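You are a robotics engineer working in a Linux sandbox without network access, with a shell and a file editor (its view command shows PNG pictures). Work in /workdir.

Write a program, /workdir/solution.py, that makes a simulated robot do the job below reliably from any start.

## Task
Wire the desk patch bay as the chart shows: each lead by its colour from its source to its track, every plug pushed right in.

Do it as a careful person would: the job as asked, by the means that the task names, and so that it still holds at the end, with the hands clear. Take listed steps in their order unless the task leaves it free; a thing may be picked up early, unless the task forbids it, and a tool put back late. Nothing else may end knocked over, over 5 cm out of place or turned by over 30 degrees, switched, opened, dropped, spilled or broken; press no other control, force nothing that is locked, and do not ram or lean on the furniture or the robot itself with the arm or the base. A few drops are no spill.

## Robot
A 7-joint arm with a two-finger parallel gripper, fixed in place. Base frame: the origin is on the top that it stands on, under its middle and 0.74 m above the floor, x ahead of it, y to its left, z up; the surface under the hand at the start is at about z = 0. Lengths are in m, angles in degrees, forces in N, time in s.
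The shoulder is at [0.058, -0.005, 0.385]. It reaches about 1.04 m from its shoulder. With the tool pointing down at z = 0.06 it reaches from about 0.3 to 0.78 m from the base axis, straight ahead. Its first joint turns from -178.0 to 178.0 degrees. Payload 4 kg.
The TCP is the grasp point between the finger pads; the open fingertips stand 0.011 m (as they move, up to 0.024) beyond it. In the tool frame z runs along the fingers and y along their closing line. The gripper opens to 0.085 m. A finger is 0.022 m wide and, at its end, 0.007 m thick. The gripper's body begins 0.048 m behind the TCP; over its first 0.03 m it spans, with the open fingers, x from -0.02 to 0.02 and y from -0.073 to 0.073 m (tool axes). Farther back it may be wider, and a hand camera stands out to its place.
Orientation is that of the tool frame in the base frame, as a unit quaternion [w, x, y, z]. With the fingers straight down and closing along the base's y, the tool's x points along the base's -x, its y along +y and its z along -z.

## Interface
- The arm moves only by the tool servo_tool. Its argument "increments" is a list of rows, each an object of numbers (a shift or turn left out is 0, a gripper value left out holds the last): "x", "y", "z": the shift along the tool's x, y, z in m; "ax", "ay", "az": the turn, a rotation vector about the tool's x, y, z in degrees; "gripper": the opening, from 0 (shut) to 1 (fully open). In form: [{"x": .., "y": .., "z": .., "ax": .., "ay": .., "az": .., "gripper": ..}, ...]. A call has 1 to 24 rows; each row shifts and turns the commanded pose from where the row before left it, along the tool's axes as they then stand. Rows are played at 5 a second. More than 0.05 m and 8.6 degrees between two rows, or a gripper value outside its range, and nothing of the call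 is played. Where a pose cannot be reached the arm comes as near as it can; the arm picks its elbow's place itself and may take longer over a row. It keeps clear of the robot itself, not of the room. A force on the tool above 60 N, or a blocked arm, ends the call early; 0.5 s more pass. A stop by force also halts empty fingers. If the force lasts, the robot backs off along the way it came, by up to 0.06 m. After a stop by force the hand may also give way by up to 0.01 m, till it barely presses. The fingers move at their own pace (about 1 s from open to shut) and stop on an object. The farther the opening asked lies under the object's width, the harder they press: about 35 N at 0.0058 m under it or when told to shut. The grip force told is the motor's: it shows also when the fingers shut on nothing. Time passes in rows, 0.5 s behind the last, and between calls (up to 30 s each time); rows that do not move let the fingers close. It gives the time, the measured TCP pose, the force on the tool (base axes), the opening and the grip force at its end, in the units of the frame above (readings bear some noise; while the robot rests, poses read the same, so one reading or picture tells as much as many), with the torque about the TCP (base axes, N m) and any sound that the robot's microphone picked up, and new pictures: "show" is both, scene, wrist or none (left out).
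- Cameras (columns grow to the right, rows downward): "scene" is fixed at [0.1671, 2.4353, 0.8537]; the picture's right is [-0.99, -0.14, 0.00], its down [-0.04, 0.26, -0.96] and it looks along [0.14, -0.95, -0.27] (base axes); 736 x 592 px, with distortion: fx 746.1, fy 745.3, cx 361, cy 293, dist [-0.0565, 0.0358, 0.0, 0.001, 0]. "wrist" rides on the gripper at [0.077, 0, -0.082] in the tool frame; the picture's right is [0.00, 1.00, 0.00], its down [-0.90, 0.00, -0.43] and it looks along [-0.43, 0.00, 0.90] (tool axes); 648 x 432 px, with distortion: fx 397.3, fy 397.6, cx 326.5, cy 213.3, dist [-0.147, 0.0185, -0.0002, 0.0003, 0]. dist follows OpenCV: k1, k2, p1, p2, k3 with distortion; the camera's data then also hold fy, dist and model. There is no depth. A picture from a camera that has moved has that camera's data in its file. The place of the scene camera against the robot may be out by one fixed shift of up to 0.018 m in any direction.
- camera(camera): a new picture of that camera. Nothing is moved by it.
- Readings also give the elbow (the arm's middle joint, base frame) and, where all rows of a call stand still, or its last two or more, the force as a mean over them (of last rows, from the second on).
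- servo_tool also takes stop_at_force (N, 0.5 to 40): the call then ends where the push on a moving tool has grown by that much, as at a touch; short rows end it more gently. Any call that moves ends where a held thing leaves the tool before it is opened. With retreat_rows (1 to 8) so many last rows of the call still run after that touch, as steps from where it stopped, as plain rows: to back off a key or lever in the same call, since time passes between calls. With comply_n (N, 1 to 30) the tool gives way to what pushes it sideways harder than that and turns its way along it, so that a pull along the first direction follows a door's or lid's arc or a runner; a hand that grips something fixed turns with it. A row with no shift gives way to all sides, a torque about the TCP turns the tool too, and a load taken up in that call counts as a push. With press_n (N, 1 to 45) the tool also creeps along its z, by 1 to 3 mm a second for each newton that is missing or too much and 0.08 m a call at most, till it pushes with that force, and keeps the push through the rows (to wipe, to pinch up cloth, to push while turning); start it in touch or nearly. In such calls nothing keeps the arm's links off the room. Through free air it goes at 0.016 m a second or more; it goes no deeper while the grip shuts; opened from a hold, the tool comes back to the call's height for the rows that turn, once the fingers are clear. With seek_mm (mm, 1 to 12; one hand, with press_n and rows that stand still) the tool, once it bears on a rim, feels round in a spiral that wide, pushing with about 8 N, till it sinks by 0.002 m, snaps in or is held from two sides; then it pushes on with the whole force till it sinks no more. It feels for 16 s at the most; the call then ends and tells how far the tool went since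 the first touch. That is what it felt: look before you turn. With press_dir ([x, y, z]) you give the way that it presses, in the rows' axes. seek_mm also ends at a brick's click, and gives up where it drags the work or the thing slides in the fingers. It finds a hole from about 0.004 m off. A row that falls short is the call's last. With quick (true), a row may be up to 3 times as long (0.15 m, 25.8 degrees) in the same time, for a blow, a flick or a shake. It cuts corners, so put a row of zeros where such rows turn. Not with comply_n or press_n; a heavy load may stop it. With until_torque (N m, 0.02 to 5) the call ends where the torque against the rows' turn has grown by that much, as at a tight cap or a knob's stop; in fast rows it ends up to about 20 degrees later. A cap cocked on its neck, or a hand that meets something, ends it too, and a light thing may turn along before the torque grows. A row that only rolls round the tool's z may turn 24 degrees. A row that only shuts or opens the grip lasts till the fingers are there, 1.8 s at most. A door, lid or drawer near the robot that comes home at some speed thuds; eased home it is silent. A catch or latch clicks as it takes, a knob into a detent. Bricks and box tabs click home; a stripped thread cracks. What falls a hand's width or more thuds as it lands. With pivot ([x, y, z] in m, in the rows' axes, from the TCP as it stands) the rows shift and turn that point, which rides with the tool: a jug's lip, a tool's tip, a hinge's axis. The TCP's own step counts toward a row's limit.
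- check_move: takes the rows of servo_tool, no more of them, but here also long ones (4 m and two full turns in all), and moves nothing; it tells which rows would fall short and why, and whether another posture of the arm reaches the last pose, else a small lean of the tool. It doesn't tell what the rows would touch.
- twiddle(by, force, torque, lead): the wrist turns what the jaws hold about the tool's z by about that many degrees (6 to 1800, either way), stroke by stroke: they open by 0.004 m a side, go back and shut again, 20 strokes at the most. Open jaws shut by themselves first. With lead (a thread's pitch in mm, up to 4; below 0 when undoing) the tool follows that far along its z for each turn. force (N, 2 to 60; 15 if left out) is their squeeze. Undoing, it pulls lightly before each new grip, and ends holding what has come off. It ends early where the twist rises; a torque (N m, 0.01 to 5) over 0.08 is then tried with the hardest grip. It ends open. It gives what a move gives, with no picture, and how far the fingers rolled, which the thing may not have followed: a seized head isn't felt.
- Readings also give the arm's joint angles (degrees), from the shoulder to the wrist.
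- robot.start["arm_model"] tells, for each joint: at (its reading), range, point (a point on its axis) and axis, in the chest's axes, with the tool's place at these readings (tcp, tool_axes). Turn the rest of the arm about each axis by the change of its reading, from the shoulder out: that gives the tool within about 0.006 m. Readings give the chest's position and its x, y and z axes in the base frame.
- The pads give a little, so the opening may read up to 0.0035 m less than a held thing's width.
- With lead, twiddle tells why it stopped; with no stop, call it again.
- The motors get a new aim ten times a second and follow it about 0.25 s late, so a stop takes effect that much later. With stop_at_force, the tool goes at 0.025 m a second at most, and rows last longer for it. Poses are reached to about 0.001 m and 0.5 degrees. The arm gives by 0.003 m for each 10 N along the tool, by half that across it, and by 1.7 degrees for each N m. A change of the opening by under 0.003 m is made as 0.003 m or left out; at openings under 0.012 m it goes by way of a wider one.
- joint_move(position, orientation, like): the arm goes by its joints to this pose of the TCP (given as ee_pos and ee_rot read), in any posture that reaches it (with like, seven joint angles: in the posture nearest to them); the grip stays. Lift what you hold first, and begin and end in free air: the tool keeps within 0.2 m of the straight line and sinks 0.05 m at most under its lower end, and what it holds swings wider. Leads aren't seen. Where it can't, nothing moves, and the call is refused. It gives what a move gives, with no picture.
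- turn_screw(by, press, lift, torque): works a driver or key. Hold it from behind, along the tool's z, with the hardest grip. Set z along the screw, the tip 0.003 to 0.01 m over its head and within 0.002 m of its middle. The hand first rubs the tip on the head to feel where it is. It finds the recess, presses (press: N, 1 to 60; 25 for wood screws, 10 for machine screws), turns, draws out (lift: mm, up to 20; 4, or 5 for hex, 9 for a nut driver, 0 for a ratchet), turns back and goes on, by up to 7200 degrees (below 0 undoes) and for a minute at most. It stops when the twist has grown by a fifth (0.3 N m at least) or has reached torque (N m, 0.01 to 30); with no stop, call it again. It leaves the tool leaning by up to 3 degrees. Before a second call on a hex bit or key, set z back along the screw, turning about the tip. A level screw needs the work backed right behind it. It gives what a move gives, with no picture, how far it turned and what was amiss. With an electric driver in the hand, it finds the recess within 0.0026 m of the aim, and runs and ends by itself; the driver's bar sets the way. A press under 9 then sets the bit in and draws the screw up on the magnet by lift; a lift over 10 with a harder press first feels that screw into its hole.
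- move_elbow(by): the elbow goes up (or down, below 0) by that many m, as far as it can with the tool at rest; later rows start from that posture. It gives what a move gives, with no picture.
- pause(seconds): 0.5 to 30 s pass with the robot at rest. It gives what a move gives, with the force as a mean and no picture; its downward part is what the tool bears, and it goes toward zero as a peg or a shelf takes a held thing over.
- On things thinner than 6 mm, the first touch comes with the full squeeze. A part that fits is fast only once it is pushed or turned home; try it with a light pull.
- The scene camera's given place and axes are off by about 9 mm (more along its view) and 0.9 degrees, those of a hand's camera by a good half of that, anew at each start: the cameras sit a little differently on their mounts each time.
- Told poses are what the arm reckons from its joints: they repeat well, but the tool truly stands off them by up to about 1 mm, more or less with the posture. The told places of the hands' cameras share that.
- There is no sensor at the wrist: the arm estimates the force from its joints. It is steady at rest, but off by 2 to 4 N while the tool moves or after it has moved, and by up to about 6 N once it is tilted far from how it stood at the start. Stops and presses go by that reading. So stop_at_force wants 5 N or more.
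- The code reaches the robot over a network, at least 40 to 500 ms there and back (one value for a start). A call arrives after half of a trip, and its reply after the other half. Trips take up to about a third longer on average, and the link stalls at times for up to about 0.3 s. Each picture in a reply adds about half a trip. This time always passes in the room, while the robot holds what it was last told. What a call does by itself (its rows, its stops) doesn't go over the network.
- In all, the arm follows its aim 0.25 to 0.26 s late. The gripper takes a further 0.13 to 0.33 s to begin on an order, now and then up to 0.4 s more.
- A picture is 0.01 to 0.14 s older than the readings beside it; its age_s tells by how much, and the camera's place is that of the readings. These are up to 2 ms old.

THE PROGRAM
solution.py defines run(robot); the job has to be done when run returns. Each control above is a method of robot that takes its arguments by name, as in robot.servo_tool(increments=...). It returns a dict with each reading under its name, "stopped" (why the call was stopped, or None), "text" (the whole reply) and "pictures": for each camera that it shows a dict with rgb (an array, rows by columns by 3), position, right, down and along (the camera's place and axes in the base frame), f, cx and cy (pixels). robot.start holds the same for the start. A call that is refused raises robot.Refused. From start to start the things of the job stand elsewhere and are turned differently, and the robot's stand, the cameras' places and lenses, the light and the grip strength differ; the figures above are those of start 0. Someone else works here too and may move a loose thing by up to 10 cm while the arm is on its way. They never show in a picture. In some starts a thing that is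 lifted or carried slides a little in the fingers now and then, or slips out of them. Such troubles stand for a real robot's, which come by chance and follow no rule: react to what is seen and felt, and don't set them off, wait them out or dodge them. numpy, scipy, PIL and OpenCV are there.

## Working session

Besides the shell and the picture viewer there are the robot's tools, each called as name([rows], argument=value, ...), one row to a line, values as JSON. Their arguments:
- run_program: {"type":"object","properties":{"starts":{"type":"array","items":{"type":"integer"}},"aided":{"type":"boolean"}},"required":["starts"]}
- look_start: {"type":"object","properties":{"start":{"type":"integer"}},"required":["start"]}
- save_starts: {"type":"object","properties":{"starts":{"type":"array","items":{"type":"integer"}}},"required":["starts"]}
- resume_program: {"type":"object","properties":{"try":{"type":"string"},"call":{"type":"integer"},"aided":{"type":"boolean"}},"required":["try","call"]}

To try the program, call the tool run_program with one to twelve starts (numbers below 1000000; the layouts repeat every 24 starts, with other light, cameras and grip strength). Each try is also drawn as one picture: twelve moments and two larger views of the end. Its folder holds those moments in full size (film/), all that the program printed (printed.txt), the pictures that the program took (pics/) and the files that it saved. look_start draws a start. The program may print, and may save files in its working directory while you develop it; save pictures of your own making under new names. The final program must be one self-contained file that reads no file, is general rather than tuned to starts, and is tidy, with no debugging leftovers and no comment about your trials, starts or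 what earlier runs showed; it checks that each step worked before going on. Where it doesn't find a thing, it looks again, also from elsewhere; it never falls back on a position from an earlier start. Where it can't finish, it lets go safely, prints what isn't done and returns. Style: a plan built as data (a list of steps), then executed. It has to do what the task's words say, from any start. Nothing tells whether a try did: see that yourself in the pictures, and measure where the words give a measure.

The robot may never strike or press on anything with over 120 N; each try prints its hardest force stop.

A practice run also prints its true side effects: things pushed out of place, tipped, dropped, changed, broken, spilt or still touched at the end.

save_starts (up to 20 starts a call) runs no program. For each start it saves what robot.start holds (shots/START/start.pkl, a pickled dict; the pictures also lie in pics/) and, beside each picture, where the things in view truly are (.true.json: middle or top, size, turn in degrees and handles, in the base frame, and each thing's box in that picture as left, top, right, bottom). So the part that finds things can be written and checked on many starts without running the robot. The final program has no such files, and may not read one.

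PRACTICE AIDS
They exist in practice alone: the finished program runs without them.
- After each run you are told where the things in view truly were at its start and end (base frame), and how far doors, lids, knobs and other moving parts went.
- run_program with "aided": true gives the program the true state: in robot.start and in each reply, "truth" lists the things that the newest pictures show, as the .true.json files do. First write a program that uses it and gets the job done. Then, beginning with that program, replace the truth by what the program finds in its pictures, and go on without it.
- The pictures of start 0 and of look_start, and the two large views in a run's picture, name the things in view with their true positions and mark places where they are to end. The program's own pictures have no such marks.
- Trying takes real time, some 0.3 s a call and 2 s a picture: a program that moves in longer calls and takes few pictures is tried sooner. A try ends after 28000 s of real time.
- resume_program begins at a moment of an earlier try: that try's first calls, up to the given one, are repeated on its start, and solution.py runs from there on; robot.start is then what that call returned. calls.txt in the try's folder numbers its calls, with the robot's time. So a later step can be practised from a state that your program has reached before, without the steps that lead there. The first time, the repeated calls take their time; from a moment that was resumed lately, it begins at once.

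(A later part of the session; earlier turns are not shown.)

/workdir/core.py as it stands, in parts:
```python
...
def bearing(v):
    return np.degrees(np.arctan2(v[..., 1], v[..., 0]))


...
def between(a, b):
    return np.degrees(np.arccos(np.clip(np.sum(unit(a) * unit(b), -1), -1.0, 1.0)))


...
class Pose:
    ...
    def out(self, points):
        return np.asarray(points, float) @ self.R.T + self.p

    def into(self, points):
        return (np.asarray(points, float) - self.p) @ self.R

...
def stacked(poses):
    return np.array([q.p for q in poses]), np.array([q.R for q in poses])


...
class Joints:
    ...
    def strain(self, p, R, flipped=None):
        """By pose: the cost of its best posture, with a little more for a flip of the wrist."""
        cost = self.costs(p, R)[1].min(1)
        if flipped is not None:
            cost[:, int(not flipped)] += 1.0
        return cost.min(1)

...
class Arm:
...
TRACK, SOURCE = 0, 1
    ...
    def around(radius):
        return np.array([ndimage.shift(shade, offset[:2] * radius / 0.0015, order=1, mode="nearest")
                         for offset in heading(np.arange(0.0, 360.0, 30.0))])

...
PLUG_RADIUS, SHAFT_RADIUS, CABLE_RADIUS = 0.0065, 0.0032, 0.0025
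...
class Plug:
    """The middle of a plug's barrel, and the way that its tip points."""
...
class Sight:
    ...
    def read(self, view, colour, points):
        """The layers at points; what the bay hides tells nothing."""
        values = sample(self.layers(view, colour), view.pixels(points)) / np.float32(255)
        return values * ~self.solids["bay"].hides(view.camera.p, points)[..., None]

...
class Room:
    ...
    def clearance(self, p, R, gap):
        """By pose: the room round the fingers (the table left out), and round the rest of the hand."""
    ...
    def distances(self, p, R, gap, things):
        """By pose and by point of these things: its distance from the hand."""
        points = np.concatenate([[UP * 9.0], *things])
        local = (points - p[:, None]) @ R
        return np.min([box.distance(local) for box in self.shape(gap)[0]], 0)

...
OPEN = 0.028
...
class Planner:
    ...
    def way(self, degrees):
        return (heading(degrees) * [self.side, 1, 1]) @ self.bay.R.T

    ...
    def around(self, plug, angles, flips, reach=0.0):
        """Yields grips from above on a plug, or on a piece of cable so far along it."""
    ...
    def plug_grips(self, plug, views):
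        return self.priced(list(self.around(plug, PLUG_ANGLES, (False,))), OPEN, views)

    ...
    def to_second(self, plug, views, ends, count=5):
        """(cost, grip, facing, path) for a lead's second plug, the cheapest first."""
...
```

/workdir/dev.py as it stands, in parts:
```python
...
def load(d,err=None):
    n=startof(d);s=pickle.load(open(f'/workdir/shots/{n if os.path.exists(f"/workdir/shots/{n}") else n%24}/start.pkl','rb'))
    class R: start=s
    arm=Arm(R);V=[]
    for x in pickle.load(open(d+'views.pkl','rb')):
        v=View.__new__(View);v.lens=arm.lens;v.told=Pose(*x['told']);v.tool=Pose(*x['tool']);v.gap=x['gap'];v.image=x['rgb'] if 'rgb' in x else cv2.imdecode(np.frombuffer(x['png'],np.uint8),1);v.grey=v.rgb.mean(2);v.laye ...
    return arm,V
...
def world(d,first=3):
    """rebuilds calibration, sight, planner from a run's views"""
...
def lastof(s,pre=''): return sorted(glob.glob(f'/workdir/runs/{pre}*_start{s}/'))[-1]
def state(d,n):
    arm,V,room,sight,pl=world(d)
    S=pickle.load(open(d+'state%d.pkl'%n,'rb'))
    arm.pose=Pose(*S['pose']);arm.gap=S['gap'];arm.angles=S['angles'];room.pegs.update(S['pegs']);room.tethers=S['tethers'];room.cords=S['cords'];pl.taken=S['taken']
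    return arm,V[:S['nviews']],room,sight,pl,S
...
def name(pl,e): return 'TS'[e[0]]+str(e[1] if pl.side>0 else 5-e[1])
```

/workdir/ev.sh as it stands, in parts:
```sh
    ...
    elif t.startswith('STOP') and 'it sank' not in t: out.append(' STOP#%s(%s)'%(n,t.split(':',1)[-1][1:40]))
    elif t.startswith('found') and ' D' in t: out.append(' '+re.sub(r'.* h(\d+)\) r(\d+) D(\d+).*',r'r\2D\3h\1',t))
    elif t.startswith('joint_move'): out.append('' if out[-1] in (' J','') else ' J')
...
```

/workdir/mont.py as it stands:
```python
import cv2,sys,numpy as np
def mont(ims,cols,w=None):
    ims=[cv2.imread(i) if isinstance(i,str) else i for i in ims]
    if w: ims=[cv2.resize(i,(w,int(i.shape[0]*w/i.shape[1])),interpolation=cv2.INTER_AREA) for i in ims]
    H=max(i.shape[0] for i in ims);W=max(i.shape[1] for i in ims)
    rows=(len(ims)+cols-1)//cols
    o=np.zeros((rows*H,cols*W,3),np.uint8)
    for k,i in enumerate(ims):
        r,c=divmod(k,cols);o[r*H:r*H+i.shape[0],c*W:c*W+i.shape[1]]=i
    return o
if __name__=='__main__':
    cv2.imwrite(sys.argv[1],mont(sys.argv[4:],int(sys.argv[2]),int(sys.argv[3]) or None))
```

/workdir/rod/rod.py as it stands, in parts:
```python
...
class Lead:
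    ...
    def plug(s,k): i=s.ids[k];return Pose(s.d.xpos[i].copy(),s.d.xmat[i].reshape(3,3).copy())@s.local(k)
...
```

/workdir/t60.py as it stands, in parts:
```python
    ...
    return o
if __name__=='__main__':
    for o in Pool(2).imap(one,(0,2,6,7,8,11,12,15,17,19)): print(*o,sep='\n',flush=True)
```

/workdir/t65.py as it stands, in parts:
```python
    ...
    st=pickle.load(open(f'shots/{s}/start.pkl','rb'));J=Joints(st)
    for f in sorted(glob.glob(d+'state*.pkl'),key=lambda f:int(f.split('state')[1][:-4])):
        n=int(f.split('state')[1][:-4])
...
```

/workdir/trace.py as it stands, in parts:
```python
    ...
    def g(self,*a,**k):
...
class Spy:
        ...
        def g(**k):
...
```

View /workdir/runs/045_start45/film.png

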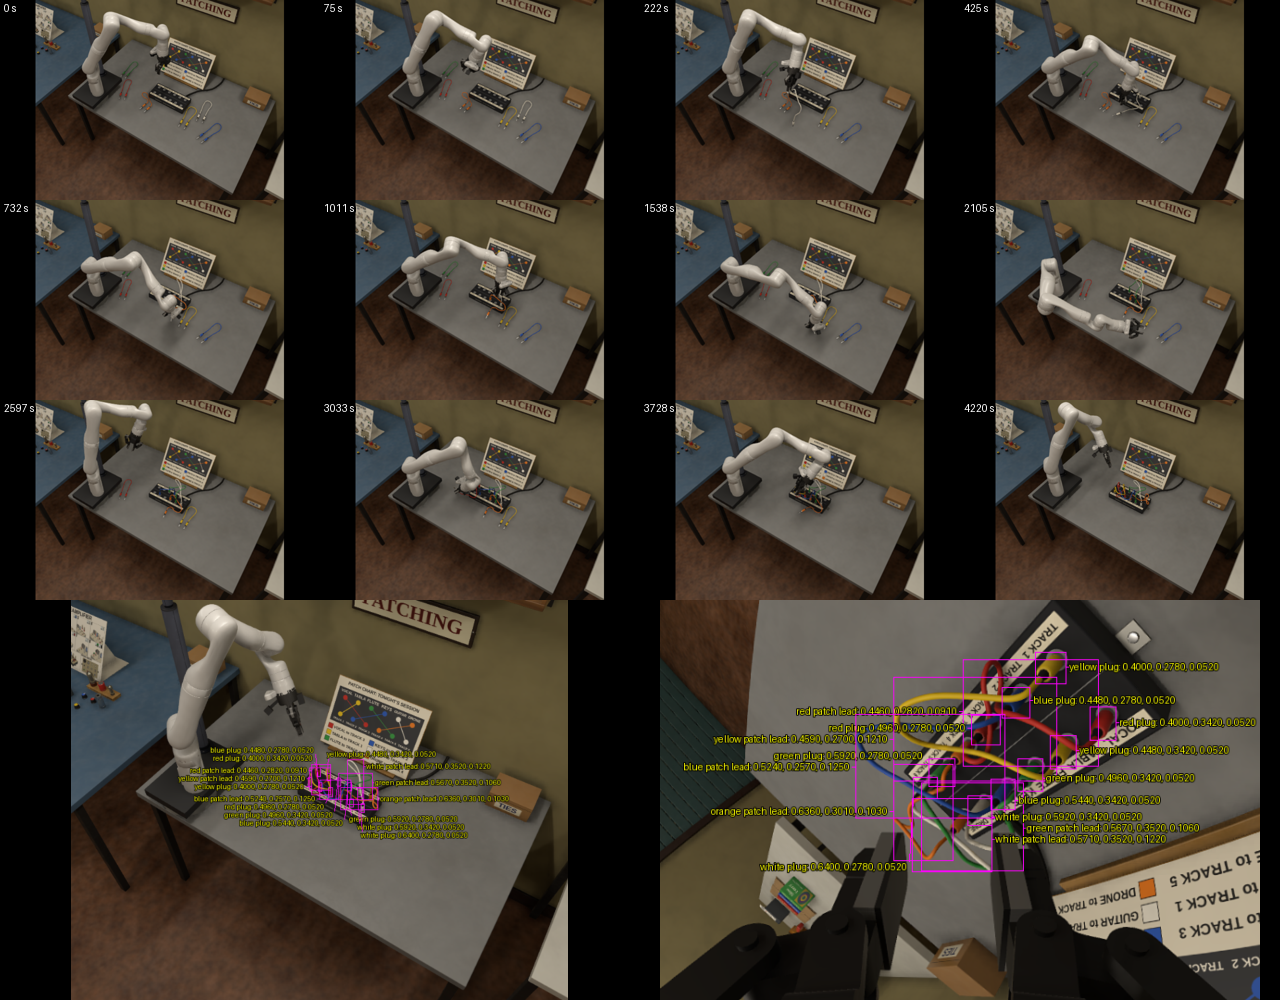

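```bash
cd /workdir && cat > t67.py <<'E'
# stuck second plugs: which plans do steeper grips give?
from dev import *
import core,re,sys
from multiprocessing import Pool
def one(a):
    s,pre=a;d=lastof(s,pre);L=open(d+'log.txt').read().split('\n');out=[]
    arm,V,room,sight,pl=world(d);del V
    ns=sorted(int(f.split('state')[1][:-4]) for f in glob.glob(d+'state*.pkl'));seen=[]
    for i,l in enumerate(L):
        m=re.search(r'#(\d+) > straighten (\w+) Plug\(\[(.*?)\] \[(.*?)\]',l)
        if not m: continue
        n=int(m[1]);plug=Plug(*(np.array(x.split(),float) for x in m.groups()[2:]))
        if any(np.linalg.norm(plug.middle-p.middle)<.012 and between(plug.way,p.way)<12 for p in seen): continue
        seen.append(plug)
        S=pickle.load(open(d+'state%d.pkl'%max(k for k in ns if k<=n),'rb'))
        room.pegs.clear();room.pegs.update(S['pegs']);room.cords=S['cords'];room.tethers=S['tethers'];pl.known.clear();arm.gap=OPEN
        ends=tuple(sorted(zip((TRACK,SOURCE),S['wiring'][m[2]]),key=pl.nearness,reverse=True));r=[]
        for A in ((30,35,40,45,50),(55,60),(65,70)):
            core.PLUG_ANGLES=A;P=pl.to_second(plug,(),ends,1);r.append('%4.0f'%P[0][0] if P else '  %s '%('-x'[bool(pl.plug_grips(plug,()))]))
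        out.append('%d %s %s z%d %s'%(s,name(pl,ends[1]),re.sub(r'.* h(\d+)\) r(\d+) D(\d+).*',r'r\2D\3h\1',[x for x in L[:i] if ' found ' in x][-1]),plug.middle[2]*1000,''.join(r)))
    return out
if __name__=='__main__':
    for o in Pool(2).imap(one,[(43,'045'),(45,'045'),(46,'045'),(31,'045'),(41,'045'),(9,'043'),(13,'043'),(18,'043')]): print(*o,sep=' | ',flush=True)
E
timeout 570 python3 t67.py
```

```text
43 T0 r154D259h299 z6   -   -   -  | 43 T0 r103D265h345 z8   -   -   -  | 43 T0 r151D264h296 z6   -   -   -  | 43 T0 r149D279h310 z6   -   -   -  | 43 T0 r157D284h317 z7   -   -   -  | 43 T0 r177D287h326 z6   -   -   x  | 43 T1 r198D274h233 z9   -   11  11 | 43 T1 r190D270h331 z8   -   -   22 | 43 T1 r194D284h348 z11   -   20  18 | 43 T1 r184D276h331 z9   -   -   x  | 43 T0 r162D279h314 z6   -   -   x  | 43 T0 r147D273h313 z8   -   -   -  | 43 T1 r163D303h233 z6   -   -   -  | 43 T1 r157D301h221 z15   -   -   -  | 43 T1 r199D267h233 z9   -   -   18 | 43 T1 r198D268h252 z10   -   -   21 | 43 T3 r149D253h225 z10   -   -   -  | 43 T3 r213D270h246 z6   -   -   -  | 43 T3 r224D261h244 z7   -   -   -  | 43 T0 r172D265h260 z9   -   -   -  | 43 T0 r185D257h257 z8   -   24  21 | 43 T0 r170D232h213 z10   -   -   x 
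45 T0 r184D307h335 z10   -   -   -  | 45 T0 r217D304h323 z11   -   10  10 | 45 S0 r127D233h245 z7   -   -   x  | 45 S0 r107D180h151 z10   -   x   x  | 45 S0 r116D239h264 z9   -   x   x  | 45 S0 r84D210h351 z40   -   -   -  | 45 S0 r110D247h264 z10   24  x   x  | 45 S0 r100D259h281 z11   -   x   x  | 45 S0 r49D281h122 z8   -   -   x  | 45 S0 r108D249h246 z13   -   x   x  | 45 S0 r97D258h264 z12   -   x   x  | 45 S0 r122D239h237 z8   -   x   x  | 45 S0 r129D238h229 z10   -   -   x  | 45 S2 r29D154h108 z9   -   -   x  | 45 S0 r95D259h257 z7   -   -   -  | 45 S0 r146D241h230 z10   x   x   x  | 45 S0 r92D273h293 z7   -   -   x  | 45 S0 r163D245h245 z9   39  x   x  | 45 S0 r128D258h273 z11   x   x   x  | 45 S0 r180D241h233 z7   34  x   x 
46 T1 r143D310h359 z8   -   -   -  | 46 T1 r186D325h3 z8   -   -   -  | 46 T1 r161D314h6 z8   -   -   -  | 46 T1 r179D316h358 z7   -   -   -  | 46 T1 r216D310h339 z7   -   -    5 | 46 S4 r248D204h196 z10   -   x   x 
31 S0 r236D254h223 z9   10  x   x  | 31 T1 r191D297h331 z8   -   20  19 | 31 S2 r51D296h209 z38   -   -   -  | 31 S2 r229D275h355 z11    9  x   x  | 31 S4 r89D227h150 z17   32  x   x  | 31 S4 r107D250h193 z9   -   -   -  | 31 S4 r122D251h201 z6   -   -   -  | 31 S4 r131D259h217 z7   -   -   x 
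41 T1 r185D298h334 z10   -   10  16 | 41 T1 r148D274h224 z7   -   -   -  | 41 T1 r140D266h216 z8   -   -   -  | 41 T1 r127D267h172 z8   -   -   -  | 41 T1 r128D265h165 z11   -   -   -  | 41 S4 r166D258h289 z12   12   9   4 | 41 S4 r154D232h195 z12   -   -   18
9 S0 r121D234h273 z10   -   x   x  | 9 S0 r136D231h265 z12   -   x   x  | 9 S0 r112D245h284 z12   17  x   x  | 9 S0 r91D260h301 z8   -   -   x  | 9 T1 r207D260h269 z23   -   -   -  | 9 S4 r230D251h210 z7   -   -   -  | 9 S4 r234D233h190 z6   -   -   x  | 9 S4 r7D276h147 z6   -   -   x  | 9 S4 r228D239h197 z6   -   -   x  | 9 S4 r238D254h217 z7   -   -   - 
13 T0 r196D244h297 z6   -    4   5 | 13 T0 r150D271h340 z11   -   -   -  | 13 T0 r167D278h335 z8   -    9   3
18 S2 r219D254h204 z8   -   -   -  | 18 S2 r231D234h190 z7   -   x   x  | 18 S2 r233D244h199 z6   -   -   x  | 18 S2 r236D254h213 z6   -   -   x  | 18 S4 r222D261h217 z8   -   -   -  | 18 S4 r229D249h211 z8   -   -   x  | 18 S4 r240D226h198 z6   -   x   x  | 18 S4 r239D235h204 z7   -   x   x 
```

```bash
cd /workdir && cat > t68.py <<'E'
from dev import *
import re
for s,want in ((43,(430,340,1130,3300)),(45,(430,845)),(41,(680,)),(31,(1885,))):
    d=lastof(s,'045');L=open(d+'log.txt').read().split('\n');arm,V,room,sight,pl=world(d);del V
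    ns=sorted(int(f.split('state')[1][:-4]) for f in glob.glob(d+'state*.pkl'))
    M=[m for m in (re.search(r'#(\d+) > straighten (\w+) Plug\(\[(.*?)\] \[(.*?)\]',l) for l in L) if m]
    for w in want:
        m=min(M,key=lambda m:abs(int(m[1])-w));n=int(m[1]);plug=Plug(*(np.array(x.split(),float) for x in m.groups()[2:]))
        S=pickle.load(open(d+'state%d.pkl'%max(k for k in ns if k<=n),'rb'));room.pegs.clear();room.pegs.update(S['pegs']);room.cords=S['cords'];room.tethers=S['tethers']
        G=list(pl.around(plug,(40,50,60,70),(False,)));p,R=stacked([g.pose for g in G]);b=stacked([g.before for g in G])[0]
        f,bd=room.clearance(p,R,OPEN)
        print(s,n,(pl.bay.into(plug.middle)[:2]*[pl.side,1]).round(3),int(bearing(plug.way@pl.bay.R*[pl.side,1,1])%360),'strain',np.maximum(pl.joints.strain(p,R),pl.joints.strain(b,R)).round(),'fing',(f*1000).round(),'body',(bd*1000).round(),'pegs',((room.distances(p,R,OPEN,room.pegs.values()).min(1)-PLUG_RADIUS)*1000).round())
E
timeout 300 python3 t68.py
```

```text
43 430 [-0.048 -0.116] 310 strain [1. 0. 0. 0.] fing [ 3.  7. 12. 17.] body [-15.  -9.  -3.   1.] pegs [32. 40. 56. 66.]
43 346 [-0.1  -0.12] 299 strain [202.   0.   0.   0.] fing [ 7. 12. 17. 23.] body [-11.  -6.  -0.   6.] pegs [38. 46. 58. 72.]
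43 1124 [ 0.039 -0.166] 233 strain [0. 0. 0. 0.] fing [52. 56. 60. 65.] body [-14.  -1.  17.  28.] pegs [59. 59. 59. 61.]
43 3295 [ 0.076 -0.111] 225 strain [0. 0. 0. 0.] fing [ 1.  5. 10. 15.] body [-14. -10.  -6.  -2.] pegs [-13. -13.   1.  17.]
45 431 [-0.099 -0.134] 245 strain [0. 0. 0. 0.] fing [23. 28. 33. 39.] body [-10.  -2.   5.  14.] pegs [-9.  2. 16. 35.]
45 845 [-0.089 -0.142] 235 strain [0. 0. 0. 0.] fing [31. 35. 40. 46.] body [-7.  1.  8. 17.] pegs [-14.   1.  22.  35.]
41 684 [ 0.035 -0.116] 224 strain [0. 0. 0. 0.] fing [ 4.  8. 12. 17.] body [-13.  -7.  -4.   1.] pegs [31. 29. 29. 29.]
31 1885 [ 0.081 -0.148] 201 strain [103. 103. 102. 101.] fing [41. 43. 45. 47.] body [-4. -1.  6. 13.] pegs [21. 21. 26. 37.]
```

```bash
cd /workdir && ls && wc -l src/*.py && cat build.sh && cat ed.py
```

```text
__pycache__
build.sh
core.py
core_old.py
dev.py
e1.py
e10.py
e11.py
e12.py
e2.py
e20.py
e3.py
e4.py
e5.py
e6.py
e7.py
e8.py
e9.py
ed.py
ev.sh
exp0.py
exp1.py
exp2.py
exp3.py
exp4.py
exp5.py
exp6.py
exp7.py
exp8.py
exp_base.py
fin.py
held57.pkl
kin0.py
lay.py
lay24.pkl
layouts.pkl
lg.sh
lib0.py
mk24.py
mkres.py
mont.py
o1.txt
o2.txt
old
p1.py
p10.py
p11.py
p12.py
p13.py
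p14.py
p15.py
p16.py
p17.py
p18.py
p19.py
p2.py
p20.py
p21.py
p22.py
p3.py
p4.py
p5.py
p6.py
p7.py
p8.py
p9.py
pics
pin.py
proud.pkl
res_data.py
rod
rr.py
rs.py
rs2.py
rs3.py
rs4.py
runs
shots
solution.py
src
src_v1
src_v2
src_v3
src_v4
src_v5
src_v6
src_v7
src_v8
start0
sv.py
t1.py
t10.py
t11.py
t12.py
t13.py
t14.py
t15.py
t16.py
t17.py
t18.py
t19.py
t2.py
t20.py
t21.py
t22.py
t23.py
t24.py
t25.py
t26.py
t27.py
t28.py
t29.py
t3.py
t30.py
t31.py
t32.py
t33.py
t34.py
t35.py
t36.py
t37.py
t38.py
t39.py
t4.py
t40.py
t41.py
t42.py
t43.py
t44.py
t45.py
t46.py
t47.py
t48.py
t49.py
t5.py
t50.py
t51.py
t52.py
t53.py
t54.py
t55.py
t56.py
t57.py
t58.py
t59.py
t6.py
t60.py
t60.txt
t61.py
t62.py
t63.py
t64.py
t65.py
t66.py
t67.py
t68.py
t7.py
t8.py
t9.py
trace.py
tw.py
v
   219 src/a_geom.py
   301 src/b_arm.py
   136 src/c_bay.py
    58 src/d_chart.py
   313 src/e_sight.py
   244 src/g_room.py
   430 src/h_plan.py
   574 src/i_job.py
  2275 total
#!/bin/bash
# usage: build.sh [extra files]  -> solution.py
cat src/[a-y]_*.py > core.py
cat core.py "$@" > solution.py
python3 -m py_compile solution.py
def sub(f,a,b,n=1):
    f='/workdir/src/'+f;s=open(f).read();assert a in s,(f,a);open(f,'w').write(s.replace(a,b,n))
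def span(f,a,b,new):
    f='/workdir/src/'+f;s=open(f).read();i=s.index(a);j=s.index(b,i) if b else len(s);open(f,'w').write(s[:i]+new+s[j:])
```

```bash
cd /workdir && cat src/a_*.py src/b_*.py
```

```text
"""Wires the desk patch bay as its chart shows, with the hand camera alone."""
import contextlib
import itertools
from collections import namedtuple
from functools import partial

import cv2
import numpy as np
from scipy import ndimage
from scipy.optimize import least_squares, linear_sum_assignment
from scipy.spatial import cKDTree
from scipy.spatial.transform import Rotation

UP = np.array([0.0, 0.0, 1.0])


# ---------------------------------------------------------------- geometry

def unit(v):
    v = np.asarray(v, float)
    return v / np.maximum(np.linalg.norm(v, axis=-1, keepdims=True), 1e-12)


def flat(v):
    return np.asarray(v, float) * [1.0, 1.0, 0.0]


def heading(degrees):
    a = np.radians(degrees)
    return np.stack([np.cos(a), np.sin(a), np.zeros_like(a)], -1)


def bearing(v):
    return np.degrees(np.arctan2(v[..., 1], v[..., 0]))


def wrap(degrees):
    return (degrees + 180.0) % 360.0 - 180.0


def ramp(x, low, high):
    return np.clip((x - low) / (high - low), 0.0, 1.0)


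def between(a, b):
    return np.degrees(np.arccos(np.clip(np.sum(unit(a) * unit(b), -1), -1.0, 1.0)))


def turn(axis, degrees):
    return Rotation.from_rotvec(unit(axis) * np.radians(degrees)).as_matrix()


def axes(z, x_hint):
    """Rotation matrices with the given z and with x as near to x_hint as it can be."""
    z = unit(z)
    x = unit(x_hint - z * np.sum(z * x_hint, -1, keepdims=True))
    z = np.broadcast_to(z, x.shape)
    return np.stack([x, np.cross(z, x), z], -1)


class Pose:
    """A place p and axes R (as columns) in the base frame."""

    def __init__(self, p, R):
        self.p, self.R = np.asarray(p, float), np.asarray(R, float)

    def __matmul__(self, other):
        return Pose(self.p + self.R @ other.p, self.R @ other.R)

    def __add__(self, shift):
        return Pose(self.p + shift, self.R)

    def inverse(self):
        return Pose(-self.R.T @ self.p, self.R.T)

    def out(self, points):
        return np.asarray(points, float) @ self.R.T + self.p

    def into(self, points):
        return (np.asarray(points, float) - self.p) @ self.R

    def angle_to(self, other):
        return np.degrees(np.arccos(np.clip((np.sum(self.R * other.R) - 1) / 2, -1.0, 1.0)))

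    def toward(self, other, step, angle):
        """Evenly spaced poses from here (left out) to other, at most step and angle apart."""
        count = int(max(1, np.ceil(np.linalg.norm(other.p - self.p) / step),
                        np.ceil(self.angle_to(other) / angle)))
        parts = np.arange(1, count + 1)[:, None] / count
        spins = Rotation.from_rotvec(parts * Rotation.from_matrix(self.R.T @ other.R).as_rotvec())
        return [Pose(self.p + t * (other.p - self.p), self.R @ r)
                for t, r in zip(parts, spins.as_matrix())]


def along_path(poses, step, angle):
    """The poses of a path, its first included, filled in to the given spacing."""
    return [poses[0]] + [p for a, b in zip(poses, poses[1:]) for p in a.toward(b, step, angle)]


def stacked(poses):
    return np.array([q.p for q in poses]), np.array([q.R for q in poses])


class Box:
    def __init__(self, low, high, pose=None):
        low, high = np.array(low, float), np.array(high, float)
        self.middle, self.half = (low + high) / 2, np.abs(high - low) / 2
        self.pose = pose or Pose(np.zeros(3), np.eye(3))

    def distance(self, points):
        over = np.abs(self.pose.into(points) - self.middle) - self.half
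        return np.linalg.norm(np.maximum(over, 0), axis=-1) + np.minimum(over.max(-1), 0)

    def edges(self, spacing):
        """Points along the twelve edges."""
        ticks = [np.linspace(-1, 1, int(np.ceil(2 * h / spacing)) + 1) for h in self.half]
        grid = np.array(list(itertools.product(*ticks)))
        grid = grid[(np.abs(grid) == 1).sum(1) >= 2]
        return self.pose.out(self.middle + grid * self.half)

    def hides(self, eye, points):
        """Whether the box lies on the way from eye to each of the points."""
        start = self.pose.into(eye) - self.middle
        way = self.pose.into(points) - self.middle - start
        way = np.where(np.abs(way) < 1e-9, 1e-9, way)
        a, b = (-self.half - start) / way, (self.half - start) / way
        near, far = np.minimum(a, b).max(-1), np.maximum(a, b).min(-1)
        return (near < far) & (far > 0) & (near < 1)


# ---------------------------------------------------------------- pictures

class Lens:
    """The hand camera: its optics, and how it truly sits against its told place."""

    def __init__(self, picture, tool):
        self.focal = np.array([picture["f"], picture.get("fy", picture["f"])], float)
        self.centre = np.array([picture["cx"], picture["cy"]], float)
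        self.dist = np.array(picture.get("dist", np.zeros(5)), float)
        self.size = np.array(picture["rgb"].shape[1::-1])
        self.told_mount = tool.inverse() @ self.told(picture)
        self.error = Pose(np.zeros(3), np.eye(3))

    @staticmethod
    def told(picture):
        R = np.column_stack([picture["right"], picture["down"], picture["along"]])
        return Pose(picture["position"], Rotation.from_matrix(R).as_matrix())

    @property
    def mount(self):
        return self.told_mount @ self.error

    def pixels(self, points):
        """Pixels of points in the camera's frame; those behind or far aside land off the picture."""
        depth = np.maximum(points[..., 2], 1e-4)
        x, y = points[..., 0] / depth, points[..., 1] / depth
        r2 = x * x + y * y
        k1, k2, p1, p2, k3 = self.dist
        gain = 1 + r2 * (k1 + r2 * (k2 + r2 * k3))
        bent = np.stack([x * gain + 2 * p1 * x * y + p2 * (r2 + 2 * x * x),
                         y * gain + p1 * (r2 + 2 * y * y) + 2 * p2 * x * y], -1)
        return np.where(r2[..., None] < 3.0, bent * self.focal + self.centre, -1e3)

    def rays(self, pixels):
        """Directions in the camera's frame, scaled to a depth of one."""
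        pixels = np.asarray(pixels, float)
        matrix = np.diag([*self.focal, 1.0])
        matrix[:2, 2] = self.centre
        xy = cv2.undistortPointsIter(pixels.reshape(-1, 1, 2), matrix, self.dist, None, None,
                                     (cv2.TERM_CRITERIA_COUNT, 20, 0)).reshape(pixels.shape)
        return np.concatenate([xy, np.ones_like(xy[..., :1])], -1)

    def holds(self, pixels, border=0):
        return np.all((pixels >= border) & (pixels <= self.size - 1 - border), -1)


def sample(image, pixels):
    """The image's values at any array of pixels, interpolated."""
    pixels = np.asarray(pixels, np.float32)
    rows = pixels.reshape(-1, pixels.shape[-2] if pixels.ndim > 2 else 1, 2)
    parts = [cv2.remap(image, rows[i:i + 30000], None, cv2.INTER_LINEAR)
             for i in range(0, len(rows), 30000)]
    return np.concatenate(parts).reshape(pixels.shape[:-1] + image.shape[2:])


class View:
    """One picture of the hand camera."""

    def __init__(self, lens, picture, tool, gap):
        self.lens, self.tool, self.gap = lens, tool, gap
        self.told = lens.told(picture)
        self.image = np.array(picture["rgb"], np.uint8)
        self.grey = self.rgb.mean(2)
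        self.layers = {}

    @property
    def rgb(self):
        return self.image.astype(np.float32)

    @property
    def camera(self):
        return self.told @ self.lens.error

    def pixels(self, points):
        return self.lens.pixels(self.camera.into(points))

    def rays(self, pixels):
        return self.lens.rays(pixels) @ self.camera.R.T

    def on_level(self, pixels, z):
        eye, rays = self.camera.p, self.rays(pixels)
        return eye + rays * (z - eye[2]) / np.minimum(rays[..., 2:], -1e-3)


def level_grid(frame, xs, ys, z=0.0):
    """A grid of points in a frame's x-y plane, with rows along y."""
    x, y = np.meshgrid(xs, ys)
    return frame.out(np.stack([x, y, np.full_like(x, z)], -1))


# ---------------------------------------------------------------- the robot

FULL_GAP = 0.085
PAD_HALF = 0.011
PAD_END = 0.025
# Degrees that the wrist's joints should keep from their ends.
COMFORT = 10.0
# The robot's own mast, and what lies behind it, from the foot of its chest.
MAST = (-0.4, 0.0, 0.0), (-0.055, 0.188, 1.0)


class Halted(Exception):
    """A step did not work; it may be tried again."""


def hand_boxes(gap):
    """The hand's shape in the tool frame at an opening, the two pads first."""
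    g = gap / 2
    end = PAD_END - 0.057 * (1 - np.sqrt(1 - ((g - 0.006) / 0.057) ** 2))
    back = end - PAD_END
    sides = [((-PAD_HALF, g, end - 0.037), (PAD_HALF, g + 0.007, end)),
             ((-0.009, g + 0.007, end - 0.04), (0.009, g + 0.013, end - 0.006)),
             ((-0.015, g, back - 0.036), (0.015, g + 0.031, back - 0.013)),
             ((-0.019, g, -0.078), (0.019, 0.062 + g / 4, back - 0.036))]
    boxes = [Box(np.multiply(low, (1, s, 1)), np.multiply(high, (1, s, 1)))
             for low, high in sides for s in (1, -1)]
    camera = Pose((0.08, 0, -0.092), turn((0, 1, 0), -25.5))
    return boxes + [Box((-0.019, -0.043, -0.1), (0.019, 0.043, -0.048)),
                    Box((-0.056, -0.018, -0.121), (-0.03, 0.018, -0.082)),
                    Box((-0.016, -0.022, -0.021), (0.016, 0.022, 0.019), camera),
                    Box((-0.06, -0.008, -0.005), (0, 0.008, 0.005), camera),
                    Box((0.03, -0.05, -0.166), (0.079, 0.05, -0.141)),
                    Box((-0.038, -0.026, -0.26), (0.038, 0.026, -0.1)),
                    Box((-0.026, -0.038, -0.26), (0.026, 0.038, -0.1)),
                    Box((-0.046, -0.046, -0.355), (0.046, 0.046, -0.26))]


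class Joints:
    """A close model of the arm: a ball joint, an elbow and another ball joint."""

    SWIVELS = np.arange(-60.0, 61.0, 10.0)

    def __init__(self, start):
        model = start["arm_model"]
        points = np.array(model["point"]) + start["chest position"]
        tcp = np.array(model["tcp"]) + start["chest position"]
        self.shoulder = np.append(points[0, :2], points[1, 2])
        self.upper, self.lower, self.hand = (
            np.linalg.norm(a - b) for a, b in
            ((points[3], points[1]), (points[5], points[3]), (tcp, points[5])))
        self.low, self.high = np.array(model["range"], float).T
        self.at, self.axes, self.points = np.array(model["at"], float), unit(model["axis"]), points
        self.tool = Pose(tcp, np.transpose(model["tool_axes"]))
        self.twists = np.zeros((7, 4, 4))
        self.twists[:, :3, :3] = np.cross(np.eye(3), self.axes[:, None])
        self.twists[:, :3, 3] = np.cross(points, self.axes)
        self.mast = Box(*MAST, Pose(flat(start["chest position"]), np.eye(3)))

    def slack(self, q):
        return np.minimum(q - self.low, self.high - q)

    def line(self, first, last, step):
        """Postures from one to another, at most step degrees apart."""
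        count = int(np.abs(last - first).max() // step) + 2
        return np.clip(np.linspace(first, last, count), self.low + 1, self.high - 1)

    def ways(self, first, last):
        """Yields lists of postures that lead from one to another; the wrist bends over in the arm's plane."""
        for share in (0.5, 1.0, 0.0):
            halfway = first + (last - first) * ([share] * 4 + [0.5] * 3)
            if first[5] * last[5] < 0:
                yield [halfway * [1, 1, 0, 1, 0, 0, 1] + np.eye(7)[5] * 25 * np.sign(q[5]) for q in (first, last)] + [last]
            else:
                yield [halfway, last]

    def chain(self, q):
        """At these joint angles: the tool's pose, the elbow's place, and how each joint moves them."""
        turns = np.radians(q - self.at)[:, None, None]
        links = np.eye(4) + np.sin(turns) * self.twists + (1 - np.cos(turns)) * (self.twists @ self.twists)
        links = np.array(list(itertools.accumulate(links, np.matmul)))
        p, R = links[:, :3, 3], links[:, :3, :3]
        tool = Pose(p[-1], R[-1]) @ self.tool
        ways, points = (R @ self.axes[..., None])[..., 0], (R @ self.points[..., None])[..., 0] + p
        spins = R @ self.twists[:, :3, :3] @ R.transpose(0, 2, 1)
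        moves = spins @ np.stack([tool.p - points, points[3] - points], -1)
        return tool, points[3], np.hstack([moves[..., 0] / self.hand, ways]).T, moves[:, 2, 1] * (np.arange(7) < 3)

    def step(self, q, pose, urge=0.0):
        """Joint angles nearer to a pose, clear of their ends, and by urge with a higher elbow."""
        tool, _, effect, lift = self.chain(q)
        miss = np.append((pose.p - tool.p) / self.hand, cv2.Rodrigues(pose.R @ tool.R.T)[0])
        inverse = np.linalg.solve(effect @ effect.T + 1e-3 * np.eye(6), effect).T
        ends = np.sign((self.low + self.high) / 2 - q) * np.maximum(30 - self.slack(q), 0)
        drift = ends * (0.1 + urge / 2) + lift * urge * 120
        return q + np.degrees(inverse @ miss) + drift - inverse @ (effect @ drift), np.linalg.norm(miss)

    def relaxed(self, q):
        """The posture with the elbow raised if it has sunk to one side, and by how much."""
        pose, elbow, *_ = self.chain(q)
        better = q
        for _ in range(15):
            better = self.step(better, pose, 1.0)[0]
        gain = self.chain(better)[1][2] - elbow[2]
        return (better, gain) if gain > 0.015 else (q, 0.0)

    def leg(self, q, poses):
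        """How many steps of a path may be made before the posture is seen to again."""
        motion = np.cumsum([a.angle_to(b) + 150 * np.linalg.norm(a.p - b.p)
                            for a, b in zip(poses, poses[1:])])
        return int(np.clip(np.sum(motion < min(self.slack(q)[[4, 6]].min() + 20, 110)), 3, 24))

    def track(self, q, path):
        """How many degrees the wrist has to spare as the joints follow a path from a posture; 0 if they can't."""
        poses, spare = along_path(path, 0.03, 7), 180.0
        while len(poses) > 1:
            q = self.relaxed(q)[0]
            count = self.leg(q, poses)
            for pose in poses[1:count + 1]:
                q, miss = self.step(self.step(q, pose)[0], pose)
                if miss > 0.04 or self.slack(q).min() < 3 or q[3] < 19:
                    return 0.0
                spare = min(spare, *self.slack(q)[[4, 6]])
            poses = poses[count:]
        return spare

    def solve(self, p, R):
        """Joint angles by pose, elbow swivel and wrist flip; the reach to spare; the room to the mast."""
        span = p - self.hand * R[:, :, 2] - self.shoulder
        length = np.linalg.norm(span, axis=1)
        spare = self.upper + self.lower - length
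        line = unit(span)
        length = np.clip(length, self.upper - self.lower + 1e-3, self.upper + self.lower - 1e-4)
        ahead = (self.upper ** 2 - self.lower ** 2 + length ** 2) / (2 * length)
        above = unit(UP - line * line[:, 2:])
        swivel = np.radians(self.SWIVELS)[None, :, None]
        aside = above[:, None] * np.cos(swivel) + np.cross(line, above)[:, None] * np.sin(swivel)
        elbow = (line * ahead[:, None])[:, None] + aside * np.sqrt(
            self.upper ** 2 - ahead ** 2)[:, None, None]
        upper, lower = unit(elbow), unit((line * length[:, None])[:, None] - elbow)
        hinge = unit(np.cross(upper, lower))
        lean = np.where(np.sum(flat(upper) * np.cross(hinge, UP), -1) < 0, -1.0, 1.0)
        q1 = bearing(upper * lean[..., None])
        q2 = lean * between(upper, UP)
        pivot = heading(q1 + 90)
        q3 = np.degrees(np.arctan2(np.sum(np.cross(hinge, pivot) * upper, -1),
                                   np.sum(hinge * pivot, -1)))
        forearm = np.stack([np.cross(hinge, lower), hinge, lower], -2)
        wrist = forearm @ (R * [-1.0, -1.0, 1.0])[:, None]
        q5 = -np.degrees(np.arctan2(wrist[..., 1, 2], wrist[..., 0, 2]))
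        q6 = np.degrees(np.arccos(np.clip(wrist[..., 2, 2], -1, 1)))
        q7 = -np.degrees(np.arctan2(wrist[..., 2, 1], -wrist[..., 2, 0]))
        arm = [q1, q2, q3, between(upper, lower)]
        links = self.shoulder + elbow + np.multiply.outer((0.0, 0.1, 0.2, 0.3), lower)
        room = (self.mast.distance(links) - 0.055 - 0.04 * ramp(links[..., 2], 0.68, 0.74)).min(0)
        return np.stack([np.stack(arm + [q5, q6, q7], -1),
                         np.stack(arm + [wrap(q5 + 180), -q6, wrap(q7 + 180)], -1)], 2), spare, room

    def ease(self, p, R):
        """How comfortably each pose is reached, in degrees to spare; below zero it is not."""
        q, spare, room = self.solve(p, R)
        slack = np.minimum(self.slack(q)[..., 0, [1, 3, 5]].min(-1), 3 + 1000 * room)
        slack = (slack - np.maximum(np.abs(self.SWIVELS) - 30, 0) / 3).max(1)
        return np.min([slack - 3, (spare - 0.012) * 1000, self.forward(q) - 6], 0)

    def forward(self, q):
        """By pose: how far the upper arm leans toward the hand. Past upright the shoulder winds up."""
        return q[:, len(self.SWIVELS) // 2, 0, 1]

    def costs(self, p, R):
        """The joint angles and their cost, by pose, swivel and flip; 100 or more is out of reach."""
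        q, spare, room = self.solve(p, R)
        slack = self.slack(q)
        stretch = (np.maximum(1 - spare / 0.06, 0) ** 2 + np.maximum(1.5 - self.forward(q) / 12, 0) ** 2
                   + 100.0 * ((spare < 0.012) | (self.forward(q) < 3)))
        return q, (np.sum(np.maximum(1 - slack / [40, 20, 40, 15, 60, 20, 60], 0) ** 2, -1)
                   + ((self.SWIVELS / 60) ** 2 + stretch[:, None] + 1.5 * ramp(room, 0.03, 0.0)
                      + 100.0 * (room < 0))[..., None]
                   + np.maximum(1 - np.abs(q[..., 5]) / 20, 0) ** 2 + 100.0 * (slack.min(-1) < 3))

    def strain(self, p, R, flipped=None):
        """By pose: the cost of its best posture, with a little more for a flip of the wrist."""
        cost = self.costs(p, R)[1].min(1)
        if flipped is not None:
            cost[:, int(not flipped)] += 1.0
        return cost.min(1)

    def postures(self, path, margin):
        """Yields postures at a path's first pose, the elbow well up, from which the joints can follow it."""
        q, cost = (part[0] for part in self.costs(*stacked(path[:1])))
        cost = cost + [0.0, 1.0] + (self.SWIVELS[:, None] / 15) ** 2
        for flip in np.argsort(cost.min(0)):
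            best = cost[:, flip].argmin()
            if cost[best, flip] < 100 and self.track(q[best, flip], path) > margin:
                yield q[best, flip]

    def manage(self, path, margin=0.0):
        return next(self.postures(path, margin), None) is not None

    def bent_over(self, pose):
        """Two poses at the same place: with the wrist straight, and with it bent the other way."""
        straight = pose.R[:, 2]
        for _ in range(5):
            q = self.solve(pose.p[None], axes(straight, pose.R[:, 0])[None])[0][0, len(self.SWIVELS) // 2, 0]
            straight = unit(straight + self.chain(q * (np.arange(7) < 5))[0].R[:, 2])
        axis, degrees = np.cross(pose.R[:, 2], straight), between(pose.R[:, 2], straight)
        return [Pose(pose.p, turn(axis, degrees + more) @ pose.R) for more in (0, 20)]


class Arm:
    """Moves the tool by poses in the base frame, and takes the hand camera's pictures."""

    def __init__(self, robot):
        self.robot = robot
        self.note(robot.start)
        self.joints = Joints(robot.start)
        self.lens = Lens(robot.start["pictures"]["wrist"], self.pose)

    def note(self, reply):
        w, x, y, z = reply["ee_rot"]
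        self.pose = Pose(reply["ee_pos"], Rotation.from_quat([x, y, z, w]).as_matrix())
        self.gap = reply["finger_gap"]
        self.force = np.array(reply["wrist_force"], float)
        self.angles = np.array(reply["joint angles"], float)
        return reply

    @staticmethod
    def rows(poses):
        rows = []
        for a, b in zip(poses, poses[1:]):
            step = a.inverse() @ b
            values = [*step.p, *Rotation.from_matrix(step.R).as_rotvec(degrees=True)]
            rows.append(dict(zip(("x", "y", "z", "ax", "ay", "az"), map(float, values))))
        return rows

    def servo(self, rows, **options):
        return self.note(self.robot.servo_tool(increments=rows, **options))

    def play(self, rows):
        stopped = self.servo(rows)["stopped"]
        if stopped:
            raise Halted(f"a move was stopped: {stopped}")

    def follow(self, path, step=0.04, angle=8.0):
        """Goes through the poses with the elbow kept up; False if the arm falls short of them."""
        poses = along_path([self.pose, *path], step, angle)
        far, misses = len(poses) > 8, 0
        while len(poses) > 1 and misses < 3:
            rise = self.joints.relaxed(self.angles)[1] if far else 0.0
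            if rise:
                self.note(self.robot.move_elbow(by=float(rise)))
            count = self.joints.leg(self.angles, poses)
            leg = poses[:count + 1]
            self.play(self.rows(leg))
            apart = [np.linalg.norm(self.pose.p - pose.p) / 0.015 + self.pose.angle_to(pose) / 5 for pose in leg]
            if apart[-1] < 1.5:
                poses = poses[count:]
            else:
                misses += 1
                poses = along_path([self.pose, *poses[min(np.argmin(apart) + 1, len(poses) - 1):]], step, angle)
        return misses < 3

    def move(self, path, **options):
        if not self.follow(path, **options):
            raise Halted("the arm fell short of its way")

    def shift(self, by, step=0.01, **options):
        """Shifts the commanded pose, which under load is not the measured one."""
        return self.servo(self.rows(along_path([self.pose, self.pose + by], step, 8))[:24], **options)

    def can_follow(self, path, margin=0.0):
        if self.joints.track(self.angles, [self.pose, *path]) <= margin:
            return False
        poses = along_path([self.pose, *path], 0.5, 90)
        while len(poses) > 25:
            detours = [a.angle_to(b) + 200 * np.linalg.norm(a.p - b.p) for a, b in zip(poses, poses[2:])]
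            del poses[1 + int(np.argmin(detours))]
        return "robot's body" not in self.robot.check_move(increments=self.rows(poses))["text"]

    def swing(self, posture):
        """Leads the tool the way that it takes when each joint turns evenly to a posture."""
        joints = self.joints
        for stop in joints.line(self.angles, posture, 50)[1:]:
            way = [joints.chain(q)[0] for q in joints.line(self.angles, stop, 7)[1:]]
            rows = self.rows(along_path([self.pose, *way], 0.045, 8))
            for first in range(0, len(rows), 24):
                self.play(rows[first:first + 24])
        return np.abs(self.angles - posture).max() < 45

    def open_to(self, gap):
        return self.servo([{"gripper": float(np.clip(gap / FULL_GAP, 0, 1))}])

    def look(self, wait=1):
        reply = self.servo([{"x": 0.0}] * wait, show="wrist")
        return View(self.lens, reply["pictures"]["wrist"], self.pose, self.gap)

    def aimed(self, eye, target, up):
        """The tool's pose that puts the camera at eye, on target, with up at the picture's top."""
        down, left, along = axes(np.subtract(target, eye), -np.asarray(up, float)).T
        return Pose(eye, np.column_stack([-left, down, along])) @ self.lens.mount.inverse()
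```

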